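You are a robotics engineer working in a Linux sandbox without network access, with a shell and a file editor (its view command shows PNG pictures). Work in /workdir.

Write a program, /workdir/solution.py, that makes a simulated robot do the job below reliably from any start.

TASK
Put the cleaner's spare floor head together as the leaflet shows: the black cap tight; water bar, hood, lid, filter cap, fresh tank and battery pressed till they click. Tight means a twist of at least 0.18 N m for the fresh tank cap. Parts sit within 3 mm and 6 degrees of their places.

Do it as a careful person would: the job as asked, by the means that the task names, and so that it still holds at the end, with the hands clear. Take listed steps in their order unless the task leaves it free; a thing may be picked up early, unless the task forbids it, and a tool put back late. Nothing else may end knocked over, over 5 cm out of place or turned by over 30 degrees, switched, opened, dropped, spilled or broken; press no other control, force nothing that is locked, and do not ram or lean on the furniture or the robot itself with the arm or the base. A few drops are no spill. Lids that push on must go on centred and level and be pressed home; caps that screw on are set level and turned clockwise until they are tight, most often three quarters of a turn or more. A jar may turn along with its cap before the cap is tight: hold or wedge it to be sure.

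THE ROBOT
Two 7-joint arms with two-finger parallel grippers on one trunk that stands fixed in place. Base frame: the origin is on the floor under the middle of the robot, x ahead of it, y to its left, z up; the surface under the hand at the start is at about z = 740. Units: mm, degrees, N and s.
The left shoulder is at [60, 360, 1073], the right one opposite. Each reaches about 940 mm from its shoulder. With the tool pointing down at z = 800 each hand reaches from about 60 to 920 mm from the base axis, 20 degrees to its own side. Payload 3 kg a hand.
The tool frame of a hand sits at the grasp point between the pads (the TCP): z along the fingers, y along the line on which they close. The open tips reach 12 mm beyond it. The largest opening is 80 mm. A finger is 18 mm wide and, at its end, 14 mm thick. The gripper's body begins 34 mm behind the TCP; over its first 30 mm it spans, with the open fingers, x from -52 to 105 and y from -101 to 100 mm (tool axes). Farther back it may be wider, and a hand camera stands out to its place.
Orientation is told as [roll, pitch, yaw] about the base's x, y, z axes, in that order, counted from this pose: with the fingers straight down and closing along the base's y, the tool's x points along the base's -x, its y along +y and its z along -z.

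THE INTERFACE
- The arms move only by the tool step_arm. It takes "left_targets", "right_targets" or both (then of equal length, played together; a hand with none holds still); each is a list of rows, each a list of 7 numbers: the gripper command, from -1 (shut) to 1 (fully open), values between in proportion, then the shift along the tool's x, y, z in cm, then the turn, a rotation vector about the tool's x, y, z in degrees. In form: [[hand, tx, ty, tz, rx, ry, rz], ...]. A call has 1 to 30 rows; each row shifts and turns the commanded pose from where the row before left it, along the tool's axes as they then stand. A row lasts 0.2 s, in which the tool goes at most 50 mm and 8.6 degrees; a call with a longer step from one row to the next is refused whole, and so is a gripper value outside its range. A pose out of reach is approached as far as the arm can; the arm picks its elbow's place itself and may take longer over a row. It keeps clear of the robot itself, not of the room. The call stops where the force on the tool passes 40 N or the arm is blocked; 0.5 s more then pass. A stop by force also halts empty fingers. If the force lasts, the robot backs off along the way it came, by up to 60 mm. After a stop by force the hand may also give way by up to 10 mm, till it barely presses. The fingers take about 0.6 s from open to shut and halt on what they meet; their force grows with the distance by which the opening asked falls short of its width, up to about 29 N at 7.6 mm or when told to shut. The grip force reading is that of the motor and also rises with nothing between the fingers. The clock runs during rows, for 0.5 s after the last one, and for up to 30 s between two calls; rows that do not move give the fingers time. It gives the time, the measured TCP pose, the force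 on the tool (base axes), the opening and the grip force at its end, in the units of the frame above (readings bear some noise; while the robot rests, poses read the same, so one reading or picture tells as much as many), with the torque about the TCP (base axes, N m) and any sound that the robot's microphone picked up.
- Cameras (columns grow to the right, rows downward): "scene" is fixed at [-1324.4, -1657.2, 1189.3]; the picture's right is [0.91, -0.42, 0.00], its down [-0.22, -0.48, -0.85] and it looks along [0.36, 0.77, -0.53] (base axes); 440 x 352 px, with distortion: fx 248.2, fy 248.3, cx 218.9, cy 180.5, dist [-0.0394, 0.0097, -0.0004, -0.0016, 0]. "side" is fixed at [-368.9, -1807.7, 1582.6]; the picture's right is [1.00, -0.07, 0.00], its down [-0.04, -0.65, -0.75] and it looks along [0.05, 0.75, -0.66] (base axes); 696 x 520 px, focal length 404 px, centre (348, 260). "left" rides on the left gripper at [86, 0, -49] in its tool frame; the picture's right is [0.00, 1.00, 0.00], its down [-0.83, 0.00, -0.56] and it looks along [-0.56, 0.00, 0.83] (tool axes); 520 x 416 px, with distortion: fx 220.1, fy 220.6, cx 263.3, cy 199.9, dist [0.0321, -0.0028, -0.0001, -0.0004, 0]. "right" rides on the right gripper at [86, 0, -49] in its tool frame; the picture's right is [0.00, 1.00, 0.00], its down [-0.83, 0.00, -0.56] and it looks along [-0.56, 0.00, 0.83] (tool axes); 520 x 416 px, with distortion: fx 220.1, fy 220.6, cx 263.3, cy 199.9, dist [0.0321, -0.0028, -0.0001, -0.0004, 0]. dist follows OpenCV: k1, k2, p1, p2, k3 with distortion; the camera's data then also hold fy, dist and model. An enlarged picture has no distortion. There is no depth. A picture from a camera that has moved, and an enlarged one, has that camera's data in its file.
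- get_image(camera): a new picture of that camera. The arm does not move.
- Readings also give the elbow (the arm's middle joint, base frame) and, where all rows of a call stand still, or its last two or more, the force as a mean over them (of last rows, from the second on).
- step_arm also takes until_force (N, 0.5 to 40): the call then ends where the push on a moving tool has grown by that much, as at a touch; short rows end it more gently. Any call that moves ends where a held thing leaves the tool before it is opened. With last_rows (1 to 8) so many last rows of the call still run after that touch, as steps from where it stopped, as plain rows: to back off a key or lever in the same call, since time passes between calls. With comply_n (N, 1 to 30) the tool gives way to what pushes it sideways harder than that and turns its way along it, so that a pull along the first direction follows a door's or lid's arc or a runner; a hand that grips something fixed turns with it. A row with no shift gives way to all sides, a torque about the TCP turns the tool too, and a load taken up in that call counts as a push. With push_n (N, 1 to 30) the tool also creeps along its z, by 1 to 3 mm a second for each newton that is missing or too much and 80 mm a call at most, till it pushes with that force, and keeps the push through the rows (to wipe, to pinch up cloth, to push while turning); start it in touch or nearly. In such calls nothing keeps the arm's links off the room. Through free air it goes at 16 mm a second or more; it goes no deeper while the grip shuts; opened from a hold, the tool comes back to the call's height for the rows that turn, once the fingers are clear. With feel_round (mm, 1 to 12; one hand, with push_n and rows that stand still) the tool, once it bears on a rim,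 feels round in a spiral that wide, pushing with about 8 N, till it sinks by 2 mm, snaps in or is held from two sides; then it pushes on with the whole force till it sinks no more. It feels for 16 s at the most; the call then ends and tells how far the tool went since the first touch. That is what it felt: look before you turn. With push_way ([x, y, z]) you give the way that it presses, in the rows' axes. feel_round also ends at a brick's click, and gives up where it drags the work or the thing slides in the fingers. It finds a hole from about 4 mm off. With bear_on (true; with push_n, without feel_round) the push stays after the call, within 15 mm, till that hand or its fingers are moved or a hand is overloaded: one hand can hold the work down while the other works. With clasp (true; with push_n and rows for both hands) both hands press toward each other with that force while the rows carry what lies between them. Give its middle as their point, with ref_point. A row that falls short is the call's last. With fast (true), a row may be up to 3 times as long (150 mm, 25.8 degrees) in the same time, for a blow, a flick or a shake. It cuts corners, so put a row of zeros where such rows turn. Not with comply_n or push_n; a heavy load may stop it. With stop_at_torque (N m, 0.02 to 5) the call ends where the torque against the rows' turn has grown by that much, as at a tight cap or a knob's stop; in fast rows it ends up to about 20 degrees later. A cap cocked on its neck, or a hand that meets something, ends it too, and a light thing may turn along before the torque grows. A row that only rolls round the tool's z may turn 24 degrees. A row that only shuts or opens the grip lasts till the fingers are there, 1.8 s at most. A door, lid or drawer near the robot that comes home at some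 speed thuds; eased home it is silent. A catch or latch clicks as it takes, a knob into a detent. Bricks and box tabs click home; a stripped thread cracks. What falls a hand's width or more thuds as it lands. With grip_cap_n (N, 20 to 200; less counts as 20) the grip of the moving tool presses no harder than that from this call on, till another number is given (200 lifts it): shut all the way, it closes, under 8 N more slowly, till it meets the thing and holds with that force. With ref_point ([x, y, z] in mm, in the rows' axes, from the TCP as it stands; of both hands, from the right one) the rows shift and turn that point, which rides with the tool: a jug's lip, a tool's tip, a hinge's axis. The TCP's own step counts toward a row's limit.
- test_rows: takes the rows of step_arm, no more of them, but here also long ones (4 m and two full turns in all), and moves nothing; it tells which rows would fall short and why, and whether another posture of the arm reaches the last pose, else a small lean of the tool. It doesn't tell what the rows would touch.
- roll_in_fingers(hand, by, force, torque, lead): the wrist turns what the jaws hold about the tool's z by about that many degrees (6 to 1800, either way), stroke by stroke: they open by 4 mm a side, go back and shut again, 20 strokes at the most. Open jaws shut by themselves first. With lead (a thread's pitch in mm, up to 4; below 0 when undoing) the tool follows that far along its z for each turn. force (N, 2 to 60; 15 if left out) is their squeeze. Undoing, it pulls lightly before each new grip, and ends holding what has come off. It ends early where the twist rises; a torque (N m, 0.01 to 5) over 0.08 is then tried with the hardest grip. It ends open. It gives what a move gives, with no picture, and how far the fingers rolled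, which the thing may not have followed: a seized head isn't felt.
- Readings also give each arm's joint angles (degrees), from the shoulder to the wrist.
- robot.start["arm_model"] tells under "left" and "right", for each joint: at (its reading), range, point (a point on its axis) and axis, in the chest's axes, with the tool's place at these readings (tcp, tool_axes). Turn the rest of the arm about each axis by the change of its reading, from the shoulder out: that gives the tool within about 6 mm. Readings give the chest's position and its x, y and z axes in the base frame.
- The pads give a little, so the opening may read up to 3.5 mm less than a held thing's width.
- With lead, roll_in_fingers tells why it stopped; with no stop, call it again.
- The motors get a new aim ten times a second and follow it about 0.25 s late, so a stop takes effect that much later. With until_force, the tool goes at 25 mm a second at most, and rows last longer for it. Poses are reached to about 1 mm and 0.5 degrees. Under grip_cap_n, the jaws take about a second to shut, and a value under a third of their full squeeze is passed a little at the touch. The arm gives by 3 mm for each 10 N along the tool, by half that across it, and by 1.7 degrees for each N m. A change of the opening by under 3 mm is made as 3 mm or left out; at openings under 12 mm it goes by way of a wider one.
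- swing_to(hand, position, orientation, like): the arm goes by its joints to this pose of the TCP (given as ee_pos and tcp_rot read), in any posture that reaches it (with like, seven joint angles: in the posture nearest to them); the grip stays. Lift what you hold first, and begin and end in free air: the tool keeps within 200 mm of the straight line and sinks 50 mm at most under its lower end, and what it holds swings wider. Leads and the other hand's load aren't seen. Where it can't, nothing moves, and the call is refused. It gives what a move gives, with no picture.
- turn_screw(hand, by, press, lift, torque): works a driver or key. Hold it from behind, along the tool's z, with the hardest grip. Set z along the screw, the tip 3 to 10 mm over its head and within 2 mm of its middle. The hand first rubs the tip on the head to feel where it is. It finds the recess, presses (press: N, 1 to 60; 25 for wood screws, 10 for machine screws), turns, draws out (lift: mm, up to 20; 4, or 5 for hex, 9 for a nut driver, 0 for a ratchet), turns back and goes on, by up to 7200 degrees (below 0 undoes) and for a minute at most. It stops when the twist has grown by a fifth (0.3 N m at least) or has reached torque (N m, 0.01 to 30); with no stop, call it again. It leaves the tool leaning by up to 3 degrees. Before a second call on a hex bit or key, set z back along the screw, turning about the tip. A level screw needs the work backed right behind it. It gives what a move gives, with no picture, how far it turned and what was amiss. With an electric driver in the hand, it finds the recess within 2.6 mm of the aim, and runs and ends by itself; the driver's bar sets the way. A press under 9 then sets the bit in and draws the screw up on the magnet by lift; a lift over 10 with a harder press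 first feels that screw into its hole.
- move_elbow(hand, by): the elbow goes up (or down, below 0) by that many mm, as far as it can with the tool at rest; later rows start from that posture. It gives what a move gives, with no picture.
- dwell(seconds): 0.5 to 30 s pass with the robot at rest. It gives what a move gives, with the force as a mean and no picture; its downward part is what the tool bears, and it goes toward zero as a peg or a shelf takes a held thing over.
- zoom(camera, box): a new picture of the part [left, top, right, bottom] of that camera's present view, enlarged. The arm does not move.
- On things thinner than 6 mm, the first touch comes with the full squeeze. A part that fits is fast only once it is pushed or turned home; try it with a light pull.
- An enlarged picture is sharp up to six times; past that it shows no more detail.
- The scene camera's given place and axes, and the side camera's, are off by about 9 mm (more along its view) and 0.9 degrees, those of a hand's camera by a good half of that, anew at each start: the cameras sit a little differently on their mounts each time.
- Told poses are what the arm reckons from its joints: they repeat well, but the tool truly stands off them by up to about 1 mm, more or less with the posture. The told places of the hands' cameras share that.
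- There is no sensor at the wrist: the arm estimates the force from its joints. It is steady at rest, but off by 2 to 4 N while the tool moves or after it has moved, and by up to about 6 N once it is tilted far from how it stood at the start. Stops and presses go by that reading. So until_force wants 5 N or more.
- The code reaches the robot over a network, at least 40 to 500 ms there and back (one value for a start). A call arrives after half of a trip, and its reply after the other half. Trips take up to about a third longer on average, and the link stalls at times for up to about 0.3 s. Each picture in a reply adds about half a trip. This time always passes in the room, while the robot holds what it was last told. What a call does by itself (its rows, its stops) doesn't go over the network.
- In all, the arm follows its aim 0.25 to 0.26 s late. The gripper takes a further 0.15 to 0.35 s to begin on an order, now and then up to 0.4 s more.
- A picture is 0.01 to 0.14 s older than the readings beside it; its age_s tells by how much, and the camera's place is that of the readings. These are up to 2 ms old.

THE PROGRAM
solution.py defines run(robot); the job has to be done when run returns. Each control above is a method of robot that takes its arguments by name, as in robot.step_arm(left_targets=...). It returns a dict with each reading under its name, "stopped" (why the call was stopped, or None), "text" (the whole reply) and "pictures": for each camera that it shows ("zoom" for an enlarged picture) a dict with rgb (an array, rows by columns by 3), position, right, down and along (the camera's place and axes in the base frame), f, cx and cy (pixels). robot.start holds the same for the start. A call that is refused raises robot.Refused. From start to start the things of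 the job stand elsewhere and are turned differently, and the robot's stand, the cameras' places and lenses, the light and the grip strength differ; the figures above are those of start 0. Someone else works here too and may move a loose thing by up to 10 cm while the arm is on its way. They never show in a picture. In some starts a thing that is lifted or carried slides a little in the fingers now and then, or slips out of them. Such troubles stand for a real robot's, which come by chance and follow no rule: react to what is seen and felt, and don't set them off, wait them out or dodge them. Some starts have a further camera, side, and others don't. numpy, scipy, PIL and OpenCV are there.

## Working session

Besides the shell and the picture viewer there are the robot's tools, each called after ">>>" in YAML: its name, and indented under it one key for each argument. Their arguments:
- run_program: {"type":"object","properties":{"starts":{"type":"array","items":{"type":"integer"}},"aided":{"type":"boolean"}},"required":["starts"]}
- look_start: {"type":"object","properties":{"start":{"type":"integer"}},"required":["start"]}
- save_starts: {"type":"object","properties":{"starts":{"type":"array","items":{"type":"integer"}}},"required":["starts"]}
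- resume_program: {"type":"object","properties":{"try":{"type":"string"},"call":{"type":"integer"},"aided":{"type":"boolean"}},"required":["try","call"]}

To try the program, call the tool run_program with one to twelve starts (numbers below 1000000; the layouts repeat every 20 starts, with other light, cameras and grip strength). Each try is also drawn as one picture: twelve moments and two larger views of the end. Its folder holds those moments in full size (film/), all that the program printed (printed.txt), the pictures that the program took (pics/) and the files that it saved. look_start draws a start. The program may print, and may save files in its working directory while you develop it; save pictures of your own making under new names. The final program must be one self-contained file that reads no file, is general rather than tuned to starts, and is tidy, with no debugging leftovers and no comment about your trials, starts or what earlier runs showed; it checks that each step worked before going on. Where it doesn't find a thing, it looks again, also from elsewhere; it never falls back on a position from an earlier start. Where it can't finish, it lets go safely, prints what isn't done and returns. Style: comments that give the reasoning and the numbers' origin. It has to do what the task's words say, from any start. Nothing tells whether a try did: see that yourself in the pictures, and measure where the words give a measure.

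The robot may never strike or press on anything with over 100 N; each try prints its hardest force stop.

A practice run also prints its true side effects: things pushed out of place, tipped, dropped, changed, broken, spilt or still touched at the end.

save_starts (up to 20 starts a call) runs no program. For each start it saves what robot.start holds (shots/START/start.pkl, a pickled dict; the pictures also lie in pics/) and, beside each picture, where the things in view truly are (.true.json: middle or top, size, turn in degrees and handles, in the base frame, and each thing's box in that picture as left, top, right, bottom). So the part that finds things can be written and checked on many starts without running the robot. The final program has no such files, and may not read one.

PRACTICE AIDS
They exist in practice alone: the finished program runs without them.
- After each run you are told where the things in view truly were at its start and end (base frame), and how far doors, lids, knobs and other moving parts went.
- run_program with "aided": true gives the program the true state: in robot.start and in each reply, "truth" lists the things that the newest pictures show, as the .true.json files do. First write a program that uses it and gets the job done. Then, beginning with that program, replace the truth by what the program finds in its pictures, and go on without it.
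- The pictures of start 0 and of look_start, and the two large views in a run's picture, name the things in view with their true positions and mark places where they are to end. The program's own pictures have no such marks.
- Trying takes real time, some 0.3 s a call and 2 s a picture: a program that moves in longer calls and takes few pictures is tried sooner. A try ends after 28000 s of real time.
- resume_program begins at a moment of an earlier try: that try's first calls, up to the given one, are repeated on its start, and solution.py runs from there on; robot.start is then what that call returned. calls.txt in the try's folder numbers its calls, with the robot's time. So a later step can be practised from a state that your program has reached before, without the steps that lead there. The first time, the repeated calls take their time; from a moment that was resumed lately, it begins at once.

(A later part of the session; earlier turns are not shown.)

```bash
cd /workdir; cat src/4_arm.py src/5_parts.py
```

```text
# -------------------------------------------------------------------------------------------------- arms

STILL = [0] * 6
GIVE_ALONG, GIVE_ACROSS = .3, .15       # mm that the arm gives for each N, from the task


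class Trouble(Exception):
    """Something went otherwise than planned. The step is planned anew from what is known now."""


class Dropped(Trouble):
    """The fingers are empty, though they were not opened."""


class Unfinished(Exception):
    """The job cannot be taken further."""


class Rig:
    """The robot, its newest readings, and a count of the catches that are heard to take or to let go."""

    def __init__(self, robot):
        self.robot, self.now, self.clicks = robot, dict(robot.start), 0

    def call(self, control, **arguments):
        reply = getattr(self.robot, control)(**arguments)
        self.now.update(reply)
        heard = str(reply.get('heard', ''))
        self.clicks += len(re.findall('snap|click', heard)) - len(re.findall('pop', heard))
        return reply


class Arm:
    def __init__(self, rig, name):
        self.rig, self.name = rig, name
        model = rig.now['arm_model'][name]
        chest = pose(rig.now['chest position'], np.transpose(rig.now['chest axes']))
        self.home, self.limits = np.array(model['at']), np.array(model['range'])
        self.pivots, self.axes = apply(chest, model['point']), unit(np.array(model['axis']) @ chest[:3, :3].T)
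        self.home_tool = chest @ pose(model['tcp'], Rotation.from_matrix(np.transpose(model['tool_axes'])).as_matrix())
        self.shoulder, self.roll_sign = self.pivots[0], np.sign(self.axes[6] @ self.home_tool[:3, 2])
        self.lens, self.mount, self.cast = View(rig.now['pictures'][name]), MOUNT, None
        self.aim, self.opening, self.load = self.pose, 80.0, None

    def read(self, what):
        return np.array(self.rig.now[f'{self.name}_{what}'])

    @property
    def pose(self):
        return pose(self.read('ee_pos'), turn('xyz', self.read('tcp_rot')) @ DOWN)

    def forward(self, joints):
        """The tool's pose at these joint angles, and each joint's pivot and axis."""
        rotation, offset, pivots, axes = LEVEL, np.zeros(3), [], []
        for pivot, axis, change in zip(self.pivots, self.axes, joints - self.home):
            pivots.append(rotation @ pivot + offset)
            axes.append(rotation @ axis)
            rotation = rotation @ spin(axis * change)
            offset = pivots[-1] - rotation @ pivot
        return pose(offset, rotation) @ self.home_tool, np.array(pivots), np.array(axes)

    def solve(self, tool, joints=None):
        """Joint angles for a pose, elbow up and 5 degrees inside the limits, or None. The robot picks its
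        own; these tell what is in reach, and which way round the wrist has to roll."""
        if joints is None:
            joints = self.home.copy()
            wanted, given = ((x[:2, 3] - self.shoulder[:2]) @ [1, 1j] for x in (tool, self.home_tool))
            joints[0] += np.angle(wanted / given, deg=True) * self.axes[0, 2]
            x = self.forward(joints)[0][:3, :3].T @ tool[:3, 0]
            joints[6] += np.degrees(np.arctan2(x[1], x[0])) * self.roll_sign
        joints, (low, high) = np.array(joints, float), self.limits.T + [[5], [-5]]
        ease = np.array([1, 1, .4, 1, .7, 1, 1])        # the joints that swing the elbow are spared
        for _ in range(30):
            now, pivots, axes = self.forward(joints)
            error = np.r_[tool[:3, 3] - now[:3, 3], 3 * rotvec(tool[:3, :3] @ now[:3, :3].T)]
            if abs(error).max() < .5:
                joints[6] = (joints[6] - low[6]) % 360 + low[6]
                return joints if joints[6] < high[6] else None
            slopes = np.r_[np.radians(np.cross(axes, now[:3, 3] - pivots)).T, 3 * axes.T] * ease
            step = ease * (slopes.T @ np.linalg.solve(slopes @ slopes.T + .05 * np.eye(6), error))
            joints += step * min(1, 20 / abs(step).max())
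            joints[:6] = np.clip(joints[:6], low[:6], high[:6])
        return None

    def send(self, rows, **options):
        """Run rows of (shift in mm, turn). Gives the reason if they were stopped."""
        stopped = None
        for first in range(0, len(rows), 30):
            batch = np.array(rows[first:first + 30], float)
            targets = [[self.opening / 40 - 1, *row] for row in (batch / [10, 10, 10, 1, 1, 1]).tolist()]
            stopped = self.rig.call('step_arm', **{self.name + '_targets': targets}, **options)['stopped']
            for row in batch:
                self.aim = self.aim @ nudge(row)
            self.follow_aim(stopped, options)
            if stopped:
                break
        # Empty jaws run shut, unless they were asked only to nip something soft.
        if self.load and (self.read('grip_width') < 3 or self.read('finger_force') < 1):
            raise Dropped('it slipped from the fingers')
        return stopped

    def follow_aim(self, stopped, options):
        """Rows count from the commanded pose, which is not told. The measured one scatters about it by
        half a mm, so it is reckoned from the rows and only drawn towards the readings."""
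        miss = inv(self.aim) @ self.pose
        if 'push_n' in options and not stopped:
            self.aim = self.pose if 'feel_round' in options else self.aim
            self.aim[2, 3] = self.pose[2, 3] - GIVE_ALONG * self.read('force')[2]
        elif stopped or distance(self.aim, self.pose) > 2 or angle(self.aim, self.pose) > 1.5:
            self.aim = self.pose
        else:
            self.aim = self.aim @ nudge(.3 * np.r_[miss[:3, 3], rotvec(miss[:3, :3])])

    def go(self, *goals, step=35, **options):
        """Straight from pose to pose, in rows of at most step mm and 8.3 degrees (8.6 are allowed)."""
        start, joints, rows = self.aim, self.read('joint angles'), []
        for goal in goals:
            way, roll = goal[:3, 3] - start[:3, 3], 0
            if angle(start, goal) > 20 or norm(way[:2]) > 100:
                # The wrist has less than a full turn, so the shorter way round is not always open.
                there = self.solve(goal)
                if there is not None:
                    roll, joints = (there[6] - joints[6]) * self.roll_sign, there
            rest = rotvec(start[:3, :3].T @ goal[:3, :3] @ turn('z', -roll))
            least = int(max(norm(way) / step, norm(rest + [0, 0, roll]) / 7.5)) + 1
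            for count in range(least, least + 100):
                axes = [start[:3, :3] @ spin(rest * t) @ spin([0, 0, roll * t]) for t in np.linspace(0, 1, count + 1)]
                turns = [rotvec(a.T @ b) for a, b in zip(axes, axes[1:])]
                if norm(turns, axis=1).max() < 8.3:
                    break
            rows += [[*(a.T @ way / count), *by] for a, by in zip(axes, turns)]
            start = goal
        return self.send(rows, **options)

    def lower(self, goal):
        """Go to a pose below, or until something is touched. Gives the height that is left.
        8 N is safely more than the force reading errs by."""
        self.go(goal, step=5, until_force=8)
        return self.pose[2, 3] - goal[2, 3]

    def rise(self, height):
        self.go(lifted(self.aim, height), step=10)

    def grip(self, opening):
        self.opening = float(np.clip(opening, 0, 80))
        self.send([STILL] * 3)

    def look(self, points=None):
        """A picture from the hand's camera, enlarged about the points if that gains anything."""
        size, place, window = self.lens.size, self.pose @ self.mount, None
        if points is not None:
            self.lens.pose = place
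            pixels = np.clip(self.lens.project(points), 0, size)
            share = max(((np.ptp(pixels, axis=0) + 20) / size).max(), .2)
            if share < .85:
                corner = np.clip((pixels.min(0) + pixels.max(0) - share * size) / 2, 0, size - share * size)
                window = [*corner, *(corner + share * size)]
        view = View(self.picture(window), place, self.cast)
        # The fingers and the near face of the body hide what is behind them.
        for bounds in hand_boxes(self.read('grip_width'))[:9] + [-1, 1]:
            view.blank(apply(self.pose, np.clip(corners(bounds), [-99, -75, -45], [99, 75, 99])))
        if self.cast is None:
            self.cast = view.cast = view.colour_cast()
        return view

    def picture(self, window=None):
        if window is None:
            return self.rig.call('get_image', camera=self.name)['pictures'][self.name]
        return self.rig.call('zoom', camera=self.name, box=[round(x) for x in window])['pictures']['zoom']

    def calibrate(self):
        """Find the camera's place from the fingers, nearly shut and wide open, in the picture's lower half."""
        shots, (width, height) = [], self.lens.size
        for opening, lefts in ((20, [.26]), (80, [0, .52])):
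            self.grip(opening)
            for left in lefts:
                window = [left * width, .52 * height, (left + .48) * width, height]
                shots.append((View(self.picture(window)), self.read('grip_width')))
        self.mount, met = find_mount(shots)
        say('mount', self.name, show(inv(MOUNT) @ self.mount), round(met, 2))  #DEV
        return met > .6


# ------------------------------------------------------------------------------------- parts and leaflet

@dataclass
class Grip:
    tool: np.ndarray        # the tool's pose in the part's frame
    width: float
    gap: float              # room between each pad and the part on the way down
    cost: float


PADS = 6                    # the pads touch this far beyond the TCP: their ends hold, and the body stays high


def grips(contact, across, width, leans=(0,), gap=7, cost=0):
    """Grips that close along the part's x or y on a point, leaning about that line by each angle."""
    return [Grip(pose(contact, turn('z', yaw + 90 * (across == 'x')) @ DOWN @ turn('y', lean)) @ pose((0, 0, -PADS)),
                 width, gap, cost + min(abs(lean), 60) / 30) for lean in leans for yaw in (0, 180)]


SLIGHT, LEANING, ANY_WAY = (0, -15, 15), (0, -15, 15, -30, 30), range(-180, 180, 15)
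ON_SIDE, ON_FLANK, ON_OTHER_FLANK, UPSIDE_DOWN = turn('x', 90), turn('y', 90), turn('y', -90), turn('x', 180)


@dataclass
class Kind:
    name: str
    fold: int = 1           # ways round in which it fits alike; 0 for any
    grips: tuple = ()
    mouth: float = 0        # how far above its place it first meets its seat
    drops: tuple = (0,)     # heights above its place at which to let go, where the fingers cannot follow it in
    press: tuple = ()       # for a part that clicks: where fingertips can press it, and their opening
    spare: tuple = ()       # grips for standing it up
    lies: tuple = ()        # other ways in which it may be found lying
    falls: tuple = ()       # and after a fall


# In the order of search: large things first, since what is found is ruled out for the rest.
KINDS = dict(
    chassis=Kind('chassis'),
    leaflet=Kind('leaflet'),
    hood=Kind('hood', 1, grips((0, 0, 30.5), 'y', 20, LEANING), 14, press=((0, 0, 38), 0), falls=[UPSIDE_DOWN]),
    bar=Kind('water bar', 2, grips((0, 0, 21.5), 'y', 14.2, SLIGHT), 11, press=((0, 0, 24), 0), falls=[ON_SIDE]),
    roller=Kind('roller', 2, grips((0, 0, 2), 'y', 46, gap=6), 32, (13, 15, 17)),
    basket=Kind('basket', 2, grips((0, 0, 54), 'y', 9.8, SLIGHT), 76,
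                spare=grips((0, 0, 54), 'y', 9.8, ANY_WAY) + grips((0, 0, 54), 'x', 9.8, ANY_WAY), falls=[ON_FLANK]),
    float=Kind('float', 0, grips((0, 0, 14), 'y', 32), 72, (36, 45),
               spare=grips((0, 0, 14), 'y', 32, ANY_WAY), falls=[ON_SIDE]),
    foam=Kind('foam filter', 0, grips((0, 0, 18), 'y', 34.6), 12.3, (2,),
              spare=grips((0, 0, 15), 'y', 34.6, ANY_WAY), falls=[ON_SIDE]),
    comb=Kind('comb', 2, grips((0, 0, 24), 'y', 8, gap=6), 10, (5, 7), falls=[ON_SIDE]),
    sieve=Kind('sieve', 0, grips((0, 0, 18), 'y', 32.8), 15, (4.5,),
               spare=grips((0, 0, 19), 'y', 32.8, ANY_WAY) + grips((0, 0, 12), 'y', 32.8, ANY_WAY, cost=1),
               falls=[turn('x', 79), UPSIDE_DOWN]),
    filter_cap=Kind('filter cap', 0, grips((0, 0, 15), 'y', 49.4), 22, press=((0, 0, 27), 0),
                    spare=grips((0, 0, 17), 'y', 49.4, ANY_WAY) + grips((0, 0, 10), 'y', 49.4, ANY_WAY),
                    falls=[ON_SIDE, UPSIDE_DOWN]),
    # On its flank the tank offers only its neck: its length is more than the jaws span.
    fresh=Kind('fresh tank', 1, grips((0, 0, 58), 'x', 51.4, LEANING), 18, (0, 6), press=((0, 10, 70), 0),
               spare=grips((0, -23, 82), 'y', 33.6, ANY_WAY) + grips((0, 0, 45), 'x', 51.4, ANY_WAY),
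               lies=[ON_FLANK, ON_OTHER_FLANK], falls=[ON_SIDE, turn('x', -90)]),
    battery=Kind('battery', 2, grips((0, 0, 45), 'y', 60.2), 14, (17.5,), press=((0, 0, 48), 0),
                 spare=grips((0, 0, 30), 'y', 60.2, ANY_WAY) + grips((0, 0, 30), 'x', 44.2, ANY_WAY),
                 falls=[ON_FLANK, ON_SIDE, UPSIDE_DOWN]),
    lid=Kind('lid', 2, grips((0, 0, 22), 'y', 41.8) + grips((0, 0, 22), 'x', 41.8), 6, press=((0, 0, 27), 22),
             falls=[UPSIDE_DOWN]),
    dirty=Kind('dirty tank', 2, grips((0, 0, 64), 'x', 56, LEANING), 18,
               spare=grips((0, 0, 50), 'x', 56, ANY_WAY), falls=[ON_FLANK, ON_SIDE]),
    cap=Kind('black cap', 0, grips((0, 0, 15), 'y', 42), 14,
             spare=grips((0, 0, 17), 'y', 42, ANY_WAY) + grips((0, 0, 9), 'y', 42, ANY_WAY), falls=[ON_SIDE, UPSIDE_DOWN]),
    wheel=Kind('wheel', 2, grips((0, 0, 14.5), 'x', 16, gap=9), 14, (4, 7, 10, 13, 16),
               spare=grips((0, 0, 0), 'y', 44, ANY_WAY), falls=[turn('y', -68)]))

# The leaflet's steps: the part, its place in the chassis' frame, and the part that it sits in. The models'
# own frames give what the leaflet asks besides: teeth up, the hood's stripe and the tank's neck to the front.
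STEPS = [('wheel', (92, 116, 22.5), None), ('wheel', (-92, 116, 22.5), None),
         ('roller', (68, -102, 25), None), ('roller', (-68, -102, 25), None),
         ('comb', (68, -67, 22), None), ('comb', (-68, -67, 22), None),
         ('bar', (0, -38, 24), None), ('hood', (0, -94.3, 40), None),
         ('dirty', (92, 32, 22), None), ('basket', (92, 32, 26), 'dirty'), ('float', (92, 32, 29.8), 'basket'),
         ('lid', (92, 32, 94), 'dirty'), ('foam', (92, 32, 109), 'lid'), ('filter_cap', (92, 32, 109.5), 'lid'),
         ('fresh', (-92, 32, 22), None), ('sieve', (-92, 9, 94.6), 'fresh'), ('cap', (-92, 9, 103.5), 'fresh'),
         ('battery', (0, 14, 22), None)]
PITCH = 3.0                 # of the cap's thread; the place above is where the cap rests before it is turned


class Part:
    def __init__(self, key):
        self.key, self.kind, self.model = key, KINDS[key], MODELS[key]
        self.pose = None            # None while its place is not known
        self.seat = None            # its pose in the chassis' frame, once it is fitted
        self.just_found = False     # by a search since the hand last went for it
        self.ruled_out = []         # places where it was taken to be, and was not

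    def points(self, every=1):
        return apply(self.pose, self.model.skin[::every])

    @property
    def middle(self):
        return apply(self.pose, self.model.middle)

    def twins(self, place):
        """The poses that come to the same as this one."""
        if self.key in ('wheel', 'roller'):
            level = unit(np.cross(UP, place[:3, 0]))
            place = pose(place[:3, 3], np.c_[place[:3, 0], level, np.cross(place[:3, 0], level)])
        return [place @ pose(rotation=turn('z', yaw)) for yaw in np.linspace(0, 360, self.kind.fold or 24, endpoint=False)]

    def turn_between(self, a, b):
        """The least turn, as a vector, from pose a to pose b or a twin of it."""
        if self.key in ('wheel', 'roller'):
            return swing(a[:3, 0], b[:3, 0] * np.sign(a[:3, 0] @ b[:3, 0]))
        if self.kind.fold == 0:
            return swing(a[:3, 2], b[:3, 2])
        return min((rotvec(twin[:3, :3] @ a[:3, :3].T) for twin in self.twins(b)), key=norm)

    def tools_for(self, grip):
        """The tool poses for a grip, with the jaws level: they set a slightly rolled part straight."""
        tools = []
        for tool in (twin @ grip.tool for twin in self.twins(self.pose)):
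            if abs(tool[2, 1]) < .4:
                level = spin(swing(tool[:3, 1], unit(tool[:3, 1] * [1, 1, 0])))
                tools.append(pose(apply(tool, (0, 0, PADS)), level @ tool[:3, :3]) @ pose((0, 0, -PADS)))
        return tools

    def standing(self, xy, rotation):
        """Its pose when it rests on the table in this orientation."""
        skin = self.model.skin @ rotation.T
        return pose(np.r_[xy - (rotation @ self.model.middle)[:2], TABLE - skin[:, 2].min()], rotation)


@dataclass
class Plan:
    cost: float
    part: Part
    arm: Arm
    grip: Grip
    opening: float
    pick: np.ndarray        # the tool's poses
    place: np.ndarray


@dataclass
class Load:
    part: Part
    pose: np.ndarray        # in the tool's frame
    width: float
    origin: np.ndarray      # where it was taken from

    def tool_at(self, tool, place):
        """The tool's pose, nearest to the given one, that brings the part to a place."""
        now = tool @ self.pose
        return pose(place[:3, 3], spin(self.part.turn_between(now, place)) @ now[:3, :3]) @ inv(self.pose)
```

```bash
cd /workdir; sed -n 1,340p src/6_job.py
```

```text
# ----------------------------------------------------------------------------------------------- the job

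SURVEY = dict(left=[(480, 100), (690, 100), (690, 450), (480, 450)], right=[(480, -250), (690, -250)])
WORK_TOP = (230, -560), (1020, 700)     # all that the arms reach, and room for the leaflet behind it
TALLEST = 92                            # the top of the tallest loose part, over the table
OFF_PLACE, OFF_TURN = 3, 5              # beyond these a part is not in its place; the task allows 3 and 6


class Job:
    def __init__(self, robot):
        self.rig = Rig(robot)
        self.arms = [Arm(self.rig, name) for name in ('left', 'right')]
        counts = [key for key, _, _ in STEPS]
        self.parts = [Part(key) for key in KINDS for _ in range(counts.count(key) or 1)]
        self.chassis = self.parts[0]
        self.failed = []            # tool poses at which the present step went wrong
        self.ground = None          # outline of where things stood, and so of where there is table

    # ---- what is where

    def cloud(self, but=(), near=None):
        """Points on all known things, or on those within a hand's reach of a place."""
        points = np.concatenate([np.zeros((0, 3))] + [part.points(1 if part.key == 'leaflet' else 3)
                                                      for part in self.parts if part.pose is not None and part not in but])
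        return points if near is None else points[norm(points[:, :2] - near[:2], axis=1) < 280]

    def loose(self, key=None):
        return [part for part in self.parts if part.kind.grips and part.seat is None and key in (None, part.key)]

    def fitted(self):
        return [part for part in self.parts if part is self.chassis or part.seat is not None]

    def move_chassis(self, place):
        self.chassis.pose = place
        for part in self.fitted()[1:]:
            part.pose = place @ part.seat

    # ---- getting about

    def travel(self, arm, goal):
        """Up, over and down, no higher than is needed to pass 20 mm above all that lies by the way."""
        start, way = arm.aim, goal[:2, 3] - arm.aim[:2, 3]
        body = corners(hand_boxes(80)).reshape(-1, 3)
        if arm.load:
            body = np.r_[body, apply(arm.load.pose, arm.load.part.model.skin[::50])]
        height = -np.inf
        if norm(way) > 15 or angle(start, goal) > 10:
            points = self.cloud([arm.load.part] if arm.load else [])
            offsets = points[:, :2] - start[:2, 3]
            aside = norm(offsets - np.clip(offsets @ way / (way @ way + 1e-6), 0, 1)[:, None] * way, axis=1)
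            order = np.argsort(aside)
            # On a longer way any loose part may have been put there since it was seen.
            tops = np.maximum.accumulate(np.r_[TABLE + (TALLEST - 10 if norm(way) > 60 else 20), points[order, 2]])
            rolls = range(0, 360, 45) if angle(start, goal) > 30 else [0]
            body = np.concatenate([body @ (end[:3, :3] @ turn('z', roll)).T for end in (start, goal) for roll in rolls])
            height = (tops[np.searchsorted(aside[order], norm(body[:, :2], axis=1) + 15)] + 20 - body[:, 2]).max()
        over = [lifted(end, height - end[2, 3]) for end in (start, goal) if end[2, 3] < height - 1]
        stopped = arm.go(*over, goal, goal)
        if stopped or distance(arm.pose, goal) > 5 or angle(arm.pose, goal) > 4:
            self.failed.append(goal)
            raise Trouble(stopped or 'the arm does not get there')

    def park(self, arm):
        goal = pose((400, 500 * np.sign(arm.shoulder[1]), 1080), DOWN)      # out to its side, over everything
        if distance(arm.pose, goal) > 20:
            self.travel(arm, goal)

    def make_way_for(self, arm):
        for other in self.arms:
            if other is not arm:
                self.park(other)

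    def within_reach(self, arm, tool):
        """A pose for looking, drawn in and up as far as the arm's reach and the things about it demand."""
        back = 15 * unit((arm.shoulder - tool[:3, 3]) * [1, 1, 0])
        points = self.cloud([arm.load.part] if arm.load else [], tool[:3, 3])
        for _ in range(25):
            if clearance(tool, 80, points) < 10:
                tool = shifted(tool, back + 15 * UP)
            elif arm.solve(shifted(tool, -back)) is None:
                tool = shifted(tool, back)
            else:
                break
        return tool

    # ---- finding things

    def look_down(self, arm, xy, height):
        """A picture from over a point. Leaning the hand by 24 degrees leaves the camera 10 off the vertical."""
        rotation = turn('y', 24) @ DOWN
        arm.opening = arm.opening if arm.load else 80
        self.travel(arm, self.within_reach(arm, pose([*xy, height] - rotation @ MOUNT[:3, 3], rotation)))
        if arm.mount is MOUNT and not arm.calibrate():
            arm.go(arm.aim @ pose(rotation=turn('z', 30)))      # in other light, against another background
            arm.calibrate()
        view = arm.look()
        if arm.load:
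            view.blank(apply(arm.pose @ arm.load.pose, arm.load.part.model.skin[::10]))
        return view

    def survey(self, offset=(0, 0)):
        """Pictures of the whole work top, from where the hand still passes over the leaflet."""
        views = []
        for arm in self.arms:
            self.make_way_for(arm)
            views += [self.look_down(arm, np.add(xy, offset), 1110) for xy in SURVEY[arm.name]]
        return views

    @staticmethod
    def match(model, place, views, spread, reach, fine, hiding=None):
        """Fit a model. Gives its pose, the share of edges met, and a score that counts its colours too."""
        move, met = fit([(model, place)], views, spread, reach, fine, hiding)
        return move @ place, met, met * (colour_match(model, move @ place, views) + .2)

    def best_find(self, part, model, sweep, fallen=False):
        """The likeliest pose of a thing in a sweep, where no other is known to stand, and its score."""
        free = np.ones((2, *sweep.shape), np.uint8)         # on the table, and on the chassis
        built = self.fitted()
        for other in self.parts:
            if other.pose is not None and other is not part and not (part is self.chassis and other in built):
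                for layer in free[:1 if other in built else 2]:
                    cv2.fillConvexPoly(layer, cv2.convexHull(sweep.cells(other.points(7))[:, ::-1].copy()), 0)
        for place in part.ruled_out:
            free[:, norm(sweep.xy - place[:2], axis=2) < 12] = 0
        floor = TABLE + {'chassis': 8, 'leaflet': 0}.get(part.key, TRAY - 1)
        # The leaflet faces the robot; half a turn of a twofold part shows all that there is to see.
        upright = (-140, -40) if part.key == 'leaflet' else (0, {0: 0, 1: 360, 2: 180}[part.kind.fold])
        rests = [LEVEL, *part.kind.lies, *(part.kind.falls if fallen else ())]
        ways = [(rest, level) for rest in rests for level in ((0, 1) if fallen else (0,))]
        scans = [sweep.scan(model, rest, TABLE + 22 if level else floor, upright if rest is LEVEL else (0, 360))
                 for rest, level in ways]
        scores = np.array([score * (free[1] > free[0] if level else free[0]) for (score, _), (_, level) in zip(scans, ways)])
        finds, top = [(0, None)], scores.max()
        for _ in range(6 if fallen else 3):
            way, i, j = np.unravel_index(scores.argmax(), scores.shape)
            score, place = scores[way, i, j], scans[way][1](i, j)
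            if score <= max(.6 * top, 0):
                break
            scores[way, max(i - 4, 0):i + 5, max(j - 4, 0):j + 5] = 0
            tilt, yaw = 6 if fallen else 1.5, min(10, 300 / norm(model.size))
            # Only its stripe tells the hood's front from its back.
            for guess in [place, place @ pose(rotation=turn('z', 180))][:2 if part.key == 'hood' else 1]:
                found, _, quality = self.match(model, guess, sweep.views, (3, 3, 2, tilt, tilt, yaw), 8, .6)
                # Things mostly stand as they are fitted, and some look much the same upside down.
                finds.append((quality * score ** .5 * (1 if ways[way][0] is LEVEL else .87), found))
        return max(finds, key=lambda find: find[0])

    def find_all(self, parts, fallen=False, offset=(0, 0)):
        sweep = Sweep(self.survey(offset), *WORK_TOP)
        for part in parts:
            part.pose = None
        for part in parts:
            score, part.pose = self.best_find(part, part.model, sweep, fallen)
            part.score = score  #DEV
        say('found', *[f'{p.key}:{p.score:.2f}' for p in parts])  #DEV
        for view in sweep.views: debug('survey', view, [(p.model, p.pose) for p in parts if p.pose is not None])  #DEV

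    def sweep_round(self, arm, place):
        """Three nearer pictures about a place. A thing may have been moved by 100 mm, or have rolled."""
        self.make_way_for(arm)
        views = [self.look_down(arm, place[:2] + offset, 1030) for offset in ((-10, -70), (90, 0), (-10, 70))]
        return Sweep(views, place[:2] - 240, place[:2] + 240)

    def find_again(self, arm, part, fallen=False):
        """Look for a part about where it last was; failing that, everywhere and lying any way."""
        sweep = self.sweep_round(arm, part.middle)
        score, part.pose = self.best_find(part, part.model, sweep, fallen)
        if score < .15 and not fallen:          # chance likenesses score up to about 0.1
            score, part.pose = self.best_find(part, part.model, sweep, True)
        say(' again', part.key, round(score, 2), part.pose is not None and show(part.pose))  #DEV
        for view in sweep.views[:2] * (part.pose is not None): debug('again', view, [(part.model, part.pose)])  #DEV
        if score < .15:
            self.find_all([part], True, (-40, 50))
        part.just_found = True

    def find_chassis_again(self, arm):
        built = [solid.at(part.seat[:3, 3], part.seat[:3, :3]) for part in self.fitted()[1:] for solid in part.model.solids]
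        sweep = self.sweep_round(arm, self.chassis.middle)
        score, place = self.best_find(self.chassis, Model(self.chassis.model.solids + built, 1.5), sweep)
        say(' chassis again', round(score, 2), show(inv(self.chassis.pose) @ place))  #DEV
        if score < .1:
            raise Trouble('the chassis is not to be seen')
        self.move_chassis(place)

    def look_over(self, arm, part, near, unlike=None):
        """A close picture of a part, with the hand 75 mm over it and turned as near as may be to a pose.
        A long part goes across the picture, so that both its ends show."""
        spot = np.r_[part.middle[:2], max(part.points(10)[:, 2].max() + 75, TABLE + TALLEST + 20)]
        yaws = np.arange(0, 360, 30) + np.degrees(np.arctan2(-near[0, 1], near[1, 1]))
        if part.model.size[0] > 99:
            yaws = np.degrees(np.arctan2(part.pose[1, 0], part.pose[0, 0])) + np.array([90, -90, 60, -60, 120, -120])
        tools = [pose(spot, turn('z', yaw) @ DOWN) for yaw in yaws]
        tools = [tool for tool in tools if unlike is None or angle(tool, unlike) > 75]
        points = self.cloud((), spot)
        options = [(angle(tool, near) / 100 + 3 * abs(tool[:3, 0] @ part.pose[:3, 0]) * (part.model.size[0] > 99), tool)
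                   for tool in tools if clearance(tool, 80, points) > 5]
        tool = self.easiest(arm, options, 0)[1]
        arm.opening = 80
        self.travel(arm, self.within_reach(arm, min(tools, key=lambda t: angle(t, near))) if tool is None else tool)
        return arm.look(np.r_[part.points(20), part.middle + (CORNERS - .5) * [110, 110, 0]])

    def sight(self, arm, part, near):
        """Make sure of a part just before it is taken, for it may have been moved."""
        model, believed, just_found, part.just_found = part.model, part.pose, part.just_found, False
        views, hiding = [self.look_over(arm, part, near)], self.cloud([part], part.middle)
        place, met, score = self.match(model, believed, views, (3, 3, 1, 1, 1, 3), 8, .3, hiding)
        if part.key == 'hood':
            other, _, better = self.match(model, place @ pose(rotation=turn('z', 180)), views, (2, 2, 1, 1, 1, 1), 6, .3, hiding)
            if better > 1.1 * score and met > .36:
                part.pose = other
                raise Trouble('it lies the other way round')
        # Pushed along its length a part still meets most edges, but its colour is missing at one end.
        long = model.size.argmax()
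        along, end = model.skin[:, long], min(20, model.size[long] / 5)
        ends = [colour_match(model, place, views, region) for region in (along < along.min() + end, along > along.max() - end)]
        whole = model.size[long] < 70 or min(ends) > .4 * colour_match(model, place, views)
        say(' seen', show(inv(believed) @ place), round(met, 2), round(score, 2), np.round(ends, 2))  #DEV
        debug('pick ' + part.key, views[0], [(model, place)])  #DEV
        if met > .36 and score > .17 and whole and distance(place, believed) < 5:
            part.pose = place
        elif not just_found or met < .28:
            if just_found:
                part.ruled_out.append(part.middle)
            self.find_again(arm, part)
            raise Trouble('it is not where it was')

    def sight_chassis(self, view, about, but=None):
        """Correct the chassis' pose by all of the assembly that shows. Gives the share met and the shift."""
        hiding, things = self.cloud((), about), [(part.model, part.pose) for part in self.fitted()]
        move, met = fit(things, [view], (2, 2, .7, .2, .2, 1), 6, .2, hiding, pose(about))
        self.move_chassis(move @ self.chassis.pose)
        debug('assembly', view, [(p.model, p.pose) for p in self.fitted()], hiding)  #DEV
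        return met, norm(apply(move, about) - about)

    # ---- planning

    def easiest(self, arm, options, headroom):
        """Of (cost, tool pose) options, the cheapest once the arm's strain is added: a long reach, and a
        wrist near the end of its roll. It has to reach so much higher too."""
        best = np.inf, None
        for cost, tool in sorted(options, key=lambda option: option[0]):
            if cost >= best[0]:
                break
            joints = arm.solve(tool)
            if joints is not None and arm.solve(lifted(tool, headroom), joints) is not None:
                cost += (max(0, norm(tool[:2, 3] - arm.shoulder[:2]) - 550) / 150) ** 2
                cost += ((joints[6] - arm.limits[6].mean()) / 160) ** 4
                cost += 15 * sum(norm(tool[:2, 3] - bad[:2, 3]) < 30 and angle(tool, bad) < 12 for bad in self.failed)
                best = min(best, (cost, tool), key=lambda option: option[0])
        return best

    @staticmethod
    def with_room(options, opening, points):
        """The options at which the hand fits and leans by 63 degrees at most; the tighter, the dearer."""
        rated = [(cost, tool, clearance(tool, opening, points)) for cost, tool in options if tool[2, 2] < -.45]
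        return [(cost + 12 / room, tool) for cost, tool, room in rated if room > .5]

    def plan(self, part, goals, choice, ignoring=()):
        """The best way to take a part to one of some (cost, pose) goals in one grip, or None."""
        here, there = (self.cloud([part, *ignoring], place[:3, 3]) for place in (part.pose, goals[0][1]))
        plans = []
        for grip in choice[::1 if part.kind.fold == 1 else 2]:      # a twin stands for the hand turned round
            tools = [(0, tool) for tool in part.tools_for(grip) if tool[2, 2] < -.45]
            if not tools or gap_to_points(grip.tool, grip.width + 7, part.model.skin[::3]) < .5:
                continue
            places = self.with_room([(cost, goal @ grip.tool) for cost, goal in goals], grip.width + 6, there)
            for gap in (grip.gap, 3.5) if places else ():
                opening = min(80, grip.width + 2 * gap)
                picks = self.with_room(tools, opening, here)
                for arm in self.arms if picks else ():
                    (a, pick), (b, place) = self.easiest(arm, picks, 90), self.easiest(arm, places, part.kind.mouth + 40)
                    if np.isfinite(a + b):
                        plans.append(Plan(a + b + grip.cost + grip.gap - gap, part, arm, grip, opening, pick, place))
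        return min(plans, key=lambda plan: plan.cost, default=None)

    def plan_fitting(self, part, seat, ignoring=()):
        kind = part.kind
        goals = [(.3 * (drop - kind.drops[0]), lifted(twin, drop))
                 for drop in kind.drops for twin in part.twins(self.chassis.pose @ seat)]
        # Stood up from a leaning grip, only the tank goes straight into its seat: the others' are too cramped.
        return self.plan(part, goals, kind.grips, ignoring) or (
            self.plan(part, goals, kind.spare, ignoring) if kind.lies else None)

    def free_spots(self, part, sweep):
        """Some places, well apart, where the table or a tray is bare and flat enough to set a part on."""
        radius = norm(part.model.size[:2]) / 2
        inside = np.zeros(sweep.shape, np.uint8)
        cv2.fillConvexPoly(inside, cv2.convexHull(sweep.cells(self.ground)[:, ::-1].copy()), 1)
        room = cKDTree(self.cloud([part])[::5, :2]).query(sweep.xy)[0] - radius
        span = int(2 * min(radius, 60) / sweep.CELL) + 3
        rough = cv2.dilate(cv2.blur(abs(sweep.layer(1, 'edge')).astype(np.float32), (3, 3)), np.ones((span, span)))
        cost = 10 * rough + 20 / np.clip(room, 1, 80) + norm(sweep.xy - self.chassis.middle[:2], axis=2) / 400
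        cost[(inside == 0) | (room < 10)] = np.inf
        for _ in range(6):
            if np.isfinite(cost.min()):
                spot = sweep.xy[np.unravel_index(cost.argmin(), cost.shape)]
                cost[norm(sweep.xy - spot, axis=2) < 90] = np.inf
                yield spot

    def plans_aside(self, part, sweep, rest=LEVEL):
        for spot in self.free_spots(part, sweep):
            goals = [(0, lifted(part.standing(spot, turn('z', yaw) @ rest), TRAY + 1)) for yaw in range(0, 360, 30)]
            plan = self.plan(part, goals, part.kind.grips) or self.plan(part, goals, part.kind.spare)
            if plan:
                yield plan

    def plan_help(self, part, seat):
        """For a part that no one grip brings to its seat: stand it up or hand it over by way of a free
        spot; else move a neighbour out of the way; else turn it half way up."""
        sweep, lying = Sweep(self.survey(), *WORK_TOP), part.pose
        for plan in self.plans_aside(part, sweep):
            part.pose = plan.place @ inv(plan.grip.tool)
            onward, part.pose = self.plan_fitting(part, seat), lying
            if onward:
                return plan
        others = [other for other in self.loose() if other is not part and other.pose is not None]
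        for other in sorted(others, key=lambda other: norm(other.middle - part.middle))[:5]:
            if self.plan_fitting(part, seat, [other]):
                for plan in self.plans_aside(other, sweep):
                    if norm(plan.place[:3, 3] - part.middle) > 150:
                        return plan
        halfway = [rest for rest in (*part.kind.lies, *part.kind.falls) if rest[2, 2] > lying[2, 2] + .5]
        return next((plan for rest in halfway for plan in self.plans_aside(part, sweep, rest)), None)

    # ---- taking and setting down

    def pick(self, plan):
        arm, part, grip = plan.arm, plan.part, plan.grip
        say(part.key, arm.name, 'cost', round(plan.cost, 1), 'pick', show(plan.pick @ pose(rotation=DOWN)), 'open', plan.opening, 'room', round(clearance(plan.pick, plan.opening, self.cloud([part])), 1), round(clearance(plan.place, grip.width + 6, self.cloud([part])), 1))  #DEV
        self.make_way_for(arm)
        self.sight(arm, part, plan.pick)
        goal = min(part.tools_for(grip), key=lambda tool: angle(tool, plan.pick), default=plan.pick)
        arm.opening = plan.opening
        self.travel(arm, lifted(goal, 55))
        if arm.lower(goal) > 4:
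            arm.rise(40)
            self.failed.append(goal)
            self.find_again(arm, part)
            if len(self.failed) > 1:
                self.find_all([other for other in self.loose() if other is not part])
```

```bash
cd /workdir; sed -n 341,669p src/6_job.py
```

```text
            raise Trouble('the hand met something on its way down')
        # The foam is only nipped, so that it stays round. The pads give, so a width reads about 1 mm short.
        arm.grip(grip.width - 7 if part.key == 'foam' else 0)
        if arm.read('finger_force') < 1 or abs(arm.read('grip_width') + 1 - grip.width) > (9 if part.key == 'foam' else 4):
            arm.grip(plan.opening)
            arm.rise(60)
            self.failed.append(goal)
            self.find_again(arm, part)
            raise Trouble('the jaws did not close on it')
        # The jaws centre and straighten the part; along the pads it stays where it was.
        offset = (inv(arm.pose) @ goal)[:3, 3] * [1, 0, 1]
        arm.load = Load(part, pose(offset) @ inv(grip.tool), grip.width, goal @ inv(grip.tool))
        arm.rise(30)

    def let_go(self, arm):
        load, arm.load = arm.load, None
        load.part.pose = arm.pose @ load.pose
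        arm.grip(load.width + 7)
        arm.rise(45)

    def set_down(self, arm, goal):
        """Set the load down at a tool pose; the table may be a tray's thickness lower."""
        self.travel(arm, lifted(goal, 30))
        arm.lower(lifted(goal, -TRAY - 2))
        self.let_go(arm)

    def weigh_grip(self, arm, view, about):
        """Measure how the part lies in the fingers. It can slide and swing only along the pads."""
        load, tool = arm.load, arm.pose
        part, hiding = load.part, self.cloud([load.part], about)

        def measure(guess, spread, reach):
            move, met = fit([(part.model, guess)], [view], spread, reach, .2, hiding, tool)
            return move @ guess, met
        close = (2, .4, 1.5, 1, 3, 1), 7
        place, met = measure(tool @ load.pose, *close)
        slid, better = measure(measure(tool @ load.pose, (6, .4, 6, 1, 9, 1), 20)[0], *close)
        say(' held', show(inv(tool) @ place @ inv(load.pose)), round(met, 2), 'wide', show(inv(tool) @ slid @ inv(load.pose))[[0, 2, 4]], round(better, 2))  #DEV
        if better > met + .08:
            place, met = slid, better
        debug('hover ' + part.key, view, [(part.model, place)])  #DEV
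        if met < .3:
            raise Trouble('it does not show in the fingers as it should')
        part.pose, load.pose = place, inv(tool) @ place

    def line_up(self, arm, seat, holder, drop):
        """Bring the load over its seat. Both are measured in one picture, so the errors of arm and camera
        cancel. Gives the tool's pose for letting go, and leaves the part 3 mm over the seat's mouth."""
        load, searched = arm.load, False
        part, entry = load.part, max(load.part.kind.mouth - drop, 0)
        goal = load.tool_at(arm.aim, lifted(self.chassis.pose @ seat, drop))
        for _ in range(5):
            tool, about = arm.pose, (self.chassis.pose @ seat)[:3, 3]
            part.pose = tool @ load.pose
            view = arm.look(np.r_[part.points(20), about + (CORNERS - .5) * [110, 110, 0]])
            self.weigh_grip(arm, view, about)
            met, shift = self.sight_chassis(view, about)
            place = self.chassis.pose @ seat
            say(' seat', np.round(place[:3, 3] - about, 1), round(met, 2))  #DEV
            if (met < .33 or shift > 4.5) and not searched:
                searched = True
                self.find_chassis_again(arm)
                self.travel(arm, lifted(load.tool_at(goal, lifted(self.chassis.pose @ seat, drop)), entry + 18))
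                continue
            if holder:          # it has about a mm of play in its own seat
                move, met = fit([(holder.model, holder.pose)], [view], (.6, .6, .3, .3, .3, .5), 3, .2, self.cloud((), about))
                say(' holder', np.round((move @ place - place)[:3, 3], 1), round(met, 2))  #DEV
                place = move @ place if met > .4 else place
            goal = load.tool_at(tool, lifted(place, drop))
            if norm((goal - tool)[:2, 3]) < 4 and angle(goal, tool) < 4:
                break
            arm.go(lifted(goal, entry + 18), step=10)
        points = self.cloud([part], about)
        extra = next((dz for dz in (0, 2, 4) if clearance(lifted(goal, dz), load.width + 6, points) > .3), None)
        if extra is None:
            raise Trouble('it has slid so far that the hand has no room')
        arm.go(lifted(goal, entry + 6), lifted(goal, max(entry + 3, extra)), step=10)
        return lifted(goal, extra)

    def push(self, arm, clicks):
        """Press straight down, harder step by step, until the count of clicks is reached. Catches take up
        to about 25 N. Under load the arm also strains sideways, so each step eases that off."""
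        down = (-arm.pose[2, :3]).tolist()
        for force in (13, 20, 26, 30, 30):
            if self.rig.clicks < clicks:
                ease = .8 * GIVE_ACROSS * arm.read('force') * [1, 1, 0] @ arm.aim[:3, :3]
                arm.send([[*ease, 0, 0, 0]] + [STILL] * 5, push_n=force, push_way=down)
        if self.rig.clicks < clicks:        # the reading may run a few N high
            arm.go(*[lifted(arm.aim, -5 * GIVE_ALONG)] * 4)
        arm.go(lifted(arm.pose, -.5))
        return self.rig.clicks >= clicks

    def press(self, arm, part, clicks):
        """Press a part that lies in its seat with the fingertips."""
        point, opening = part.kind.press
        spot = apply(part.pose, point) + 12 * UP        # the tips reach 12 mm beyond the TCP
        tools = [(0, pose(spot, turn('z', yaw) @ DOWN)) for yaw in range(0, 360, 10)]
        options = self.with_room(tools, opening, self.cloud([part], spot))
        for arm in sorted(self.arms, key=lambda other: other is not arm):
            tool = self.easiest(arm, options, 40)[1]
            if tool is not None:
                self.make_way_for(arm)
                arm.opening = opening
                self.travel(arm, lifted(tool, part.kind.mouth + 12))
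                arm.grip(opening)
                arm.lower(lifted(tool, -3))
                home = self.push(arm, clicks) and abs(arm.pose[2, 3] - spot[2]) < OFF_PLACE + 1
                say(' pressed', round(arm.pose[2, 3] - spot[2], 1), home)  #DEV
                arm.rise(35)
                return home
        return False

    def insert(self, plan, seat, holder, clicks):
        """Put the load in its seat and let go. Tells whether it has clicked home."""
        arm, kind = plan.arm, plan.part.kind
        drop = (plan.place @ inv(plan.grip.tool))[2, 3] - (self.chassis.pose @ seat)[2, 3]
        hover = max(kind.mouth - drop, 0) + 18
        # In a plain grip a part is pressed as it is held, which keeps it level.
        pressed = kind.press and drop < 1 and plan.place[2, 2] < -.8
        self.travel(arm, lifted(plan.place, hover))
        for attempt in range(3):
            goal = self.line_up(arm, seat, holder, drop)
            short = arm.lower(goal)
            say(' short', round(short, 1), 'off', np.round((arm.pose - goal)[:2, 3], 1), 'drop', round(drop, 1))  #DEV
            # A catch begins to hold back up to 8 mm before home.
            allowed = max(9 - drop, 2.5) if kind.press else 2.5
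            if attempt and short > allowed and arm.pose[2, 2] < -.97:
                arm.send([STILL] * 3, push_n=9, feel_round=3)
                arm.go(arm.pose)
                short = arm.pose[2, 3] - goal[2, 3]
                say(' felt', round(short, 1), 'off', np.round((arm.pose - goal)[:2, 3], 1))  #DEV
            clicked = bool(pressed) and short < allowed and self.push(arm, clicks)
            say(' pushed', round(arm.pose[2, 3] - goal[2, 3], 1), clicked) if pressed else 0  #DEV
            if clicked or arm.pose[2, 3] - goal[2, 3] < (2.5 if pressed else allowed):
                self.let_go(arm)
                return clicked
            arm.go(lifted(arm.pose, hover - short), step=5)
        self.failed.append(plan.place)
        raise Trouble('it does not go in')

    # ---- proving

    def inspect(self, arm, part, seat, both_ways=False):
        """Tell whether a part sits in its place, and leave its pose as measured. It is fitted once as held
        by its seat and once as free; a second view, from another side, settles any doubt."""
        views, first = [], None
        for _ in range(2):
            part.pose = self.chassis.pose @ seat
            about = part.pose[:3, 3]
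            views.append(self.look_over(arm, part, arm.aim, first))
            first = arm.aim
            self.sight_chassis(views[-1], about)
            due, hiding = self.chassis.pose @ seat, self.cloud([part], about)
            place, met, score = self.match(part.model, due, views, (.7, .7, 3, 2, 2, 2), 8, .2, hiding)
            free = self.match(part.model, lifted(due, 4), views, (5, 5, 6, 7, 7, 4), 18, .4, hiding)[0]
            free, better, _ = self.match(part.model, free, views, (1.5, 1.5, 1.5, 2, 2, 2), 6, .2, hiding)
            say(' check', show(inv(due) @ place), round(met, 2), round(score, 2), 'free', show(inv(due) @ free), round(better, 2))  #DEV
            if better > met + .05:
                place, met = free, better
            debug('check ' + part.key, views[-1], [(part.model, place)])  #DEV
            part.pose, part.just_found = place, met > .36
            sits = met > .36 and distance(place, due) < OFF_PLACE and norm(part.turn_between(place, due)) < OFF_TURN
            if sits and not both_ways:
                break
        return sits

    def screw_on(self, arm, cap):
        """Turn the cap clockwise, stroke by stroke, until it bears well over the 0.18 N m asked.
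        The hand turns about the cap's measured axis, since a push from the side would unlatch the tank."""
        spot = apply(cap.pose, cap.kind.grips[0].tool[:3, 3])
        points, choices = self.cloud([cap], spot), []
        for stroke in (120, 60, 30):
            for yaw in range(0, 360, 15):
                tools = [pose(spot, turn('z', yaw - by) @ DOWN) for by in range(0, stroke + 1, 15)]
                room = min(clearance(lifted(tool, -2 * PITCH), 52, points) for tool in tools)
                joints = arm.solve(tools[0]) if room > 2 else None
                # Near the end of the wrist's roll the robot swings its elbow, which shakes the hand.
                strain = np.inf if joints is None else abs(joints[6] + arm.roll_sign * stroke / 2 - arm.limits[6].mean())
                if strain + stroke / 2 < 135:
                    choices.append((strain / 60 + 12 / room + 240 / stroke, stroke, tools[0]))
        if not choices:
            raise Unfinished('there is no room to turn the black cap')
        _, stroke, start = min(choices, key=lambda choice: choice[0])
        arm.opening, turned, borne = 52, 0, []
        self.travel(arm, lifted(start, 30))
        arm.lower(start)
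        for _ in range(1400 // stroke):         # the thread has about two turns
            arm.go(*[lifted(start, -PITCH * turned / 360)] * 2)
            idle = arm.read('torque')[2]
            arm.grip(0)
            if abs(arm.read('grip_width') - 41) > 4:
                break
            # The hand follows the thread, and a mm more (3 N) to keep the cap in it.
            rows = stroke // 7.5
            stopped = arm.send([[0, 0, (PITCH * stroke / 360 + 1) / rows, 0, 0, 7.5]] * int(rows), stop_at_torque=.3)
            # The reading errs by up to 0.15 N m after a move, so 0.45 is aimed at, in two readings running.
            twists = [arm.read('torque')[2] - idle]
            while (stopped or twists[0] > .25) and len(twists) < 9 and np.mean(twists[-2:]) < .45:
                arm.send([[0, 0, 0, 0, 0, 3.5], STILL, STILL])
                twists.append(arm.read('torque')[2] - idle)
            turned += angle(arm.pose, start)
            held = arm.read('torque')[2]
            arm.grip(52)
            borne.append((held - arm.read('torque')[2] + np.mean(twists[-2:])) / 2)
            say(' turned', round(turned), np.round(twists, 2), round(borne[-1], 2), 'clicks', self.rig.clicks)  #DEV
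            if borne[-1] > .38 or len(borne) > 2 and min(borne[-3:]) > .26:
                arm.rise(45)
                return turned
        arm.grip(52)
        arm.rise(45)
        raise Trouble('the cap does not come tight')

    # ---- the steps

    def attempt(self, key, seat, holder, clicks):
        """One go at a step, from wherever things now are. Gives the part if it ends fitted."""
        for part in self.loose(key):
            if part.pose is None:
                self.find_all([part], True, (30, -50))
        parts = [part for part in self.loose(key) if part.pose is not None]
        # A part that has already been brought to the chassis comes first.
        there = [part for part in parts if norm(part.middle - apply(self.chassis.pose, seat[:3, 3])) < 80]
        plans = [plan for plan in (self.plan_fitting(part, seat) for part in there or parts) if plan]
        if not plans:
            plan = next((plan for plan in (self.plan_help(part, seat) for part in there or parts) if plan), None)
            if not plan:
                self.find_all(self.loose(), True, (-40, 50))
                raise Trouble('no grip is found for it')
            self.pick(plan)
            self.set_down(plan.arm, plan.place)
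            return None
        plan = min(plans, key=lambda plan: plan.cost)
        arm, part = plan.arm, plan.part
        self.pick(plan)
        try:
            clicked = self.insert(plan, seat, holder, clicks)
        except Dropped:
            if norm((arm.pose @ arm.load.pose - self.chassis.pose @ seat)[:2, 3]) > 10:
                raise
            self.let_go(arm)        # it fell straight into its seat, or onto it
            clicked = False
        part.pose = self.chassis.pose @ seat
        if part.kind.press and (clicked or self.press(arm, part, clicks)):
            return part
        if not self.inspect(arm, part, seat, both_ways=key == 'cap'):
            if not part.just_found:
                self.find_again(arm, part, fallen=True)
            raise Trouble('it does not sit in its place')
        if part.kind.press and not self.press(arm, part, clicks):
            raise Trouble('it does not click')
        if key == 'cap':
            seat[2, 3] -= PITCH * self.screw_on(arm, part) / 360
        return part

    def recover(self):
        """Empty the hands after some trouble: set a held part back, and look for a lost one."""
        for arm in self.arms:
            if arm.load:
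                try:
                    arm.rise(5)
                    self.set_down(arm, arm.load.tool_at(arm.aim, arm.load.origin))
                except Dropped:
                    part = arm.load.part
                    self.let_go(arm)
                    self.find_again(arm, part, fallen=True)

    def do_step(self, key, place, inside):
        holder = next((part for part in self.parts if part.key == inside), None)
        clicks, self.failed, reason = self.rig.clicks + bool(KINDS[key].press), [], 'it needs too many grips'
        for _ in range(10):
            seat = pose(place)
            try:
                self.recover()
                part = self.attempt(key, seat, holder, clicks)
            except Trouble as trouble:
                part, reason = None, str(trouble)
                say('TROUBLE', key, reason[:100])  #DEV
            if part:
                part.seat, part.pose = seat, self.chassis.pose @ seat
                if self.rig.clicks < clicks and holder and holder.kind.press:       # its holder was heard to let go
                    self.press(self.arms[0], holder, clicks)
                return
        raise Unfinished(reason)

    def begin(self):
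        self.find_all(self.parts)
        if self.chassis.pose is None:
            self.find_all(self.parts, offset=(-40, 50))
        if self.chassis.pose is None:
            raise Unfinished('the chassis is not found')
        self.ground = np.array([part.middle for part in self.loose() + [self.chassis] if part.pose is not None])

    def withdraw(self):
        """Set down whatever is held, and take both hands well clear."""
        for arm in self.arms:
            if arm.load:
                try:
                    self.set_down(arm, arm.load.tool_at(arm.aim, arm.load.origin))
                except Trouble:
                    load, arm.load = arm.load, None
                    arm.lower(lifted(arm.pose, TABLE + 20 - arm.pose[2, 3]))
                    arm.load = load
                    self.let_go(arm)
        for arm in sorted(self.arms, key=lambda arm: -arm.pose[2, 3]):
            try:
                self.park(arm)
            except Trouble:
                arm.rise(100)


def run(robot):
    robot = attach(robot)  #DEV
    job, done = Job(robot), 0
    done = restore(job)  #DEV
    try:
        if not done:  #DEV
          job.begin()  #DEV
        job.begin()  #FINAL
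        for step in STEPS:  #FINAL
        for step in STEPS[max(done, 0):]:  #DEV
            done = max(done, 0); keep(job, done)  #DEV
            job.do_step(*step)
            done += 1
        say('ALL DONE', job.rig.now['time_s'], 'clicks', job.rig.clicks)  #DEV
    except (Unfinished, Trouble, robot.Refused) as reason:
        say('GAVE UP', reason)  #DEV
        print(f'Stopped: {reason}. Not fitted: ' + ', '.join(KINDS[key].name for key, _, _ in STEPS[done:]) + '.')
    finally: robot.save()  #DEV
    job.withdraw()
```

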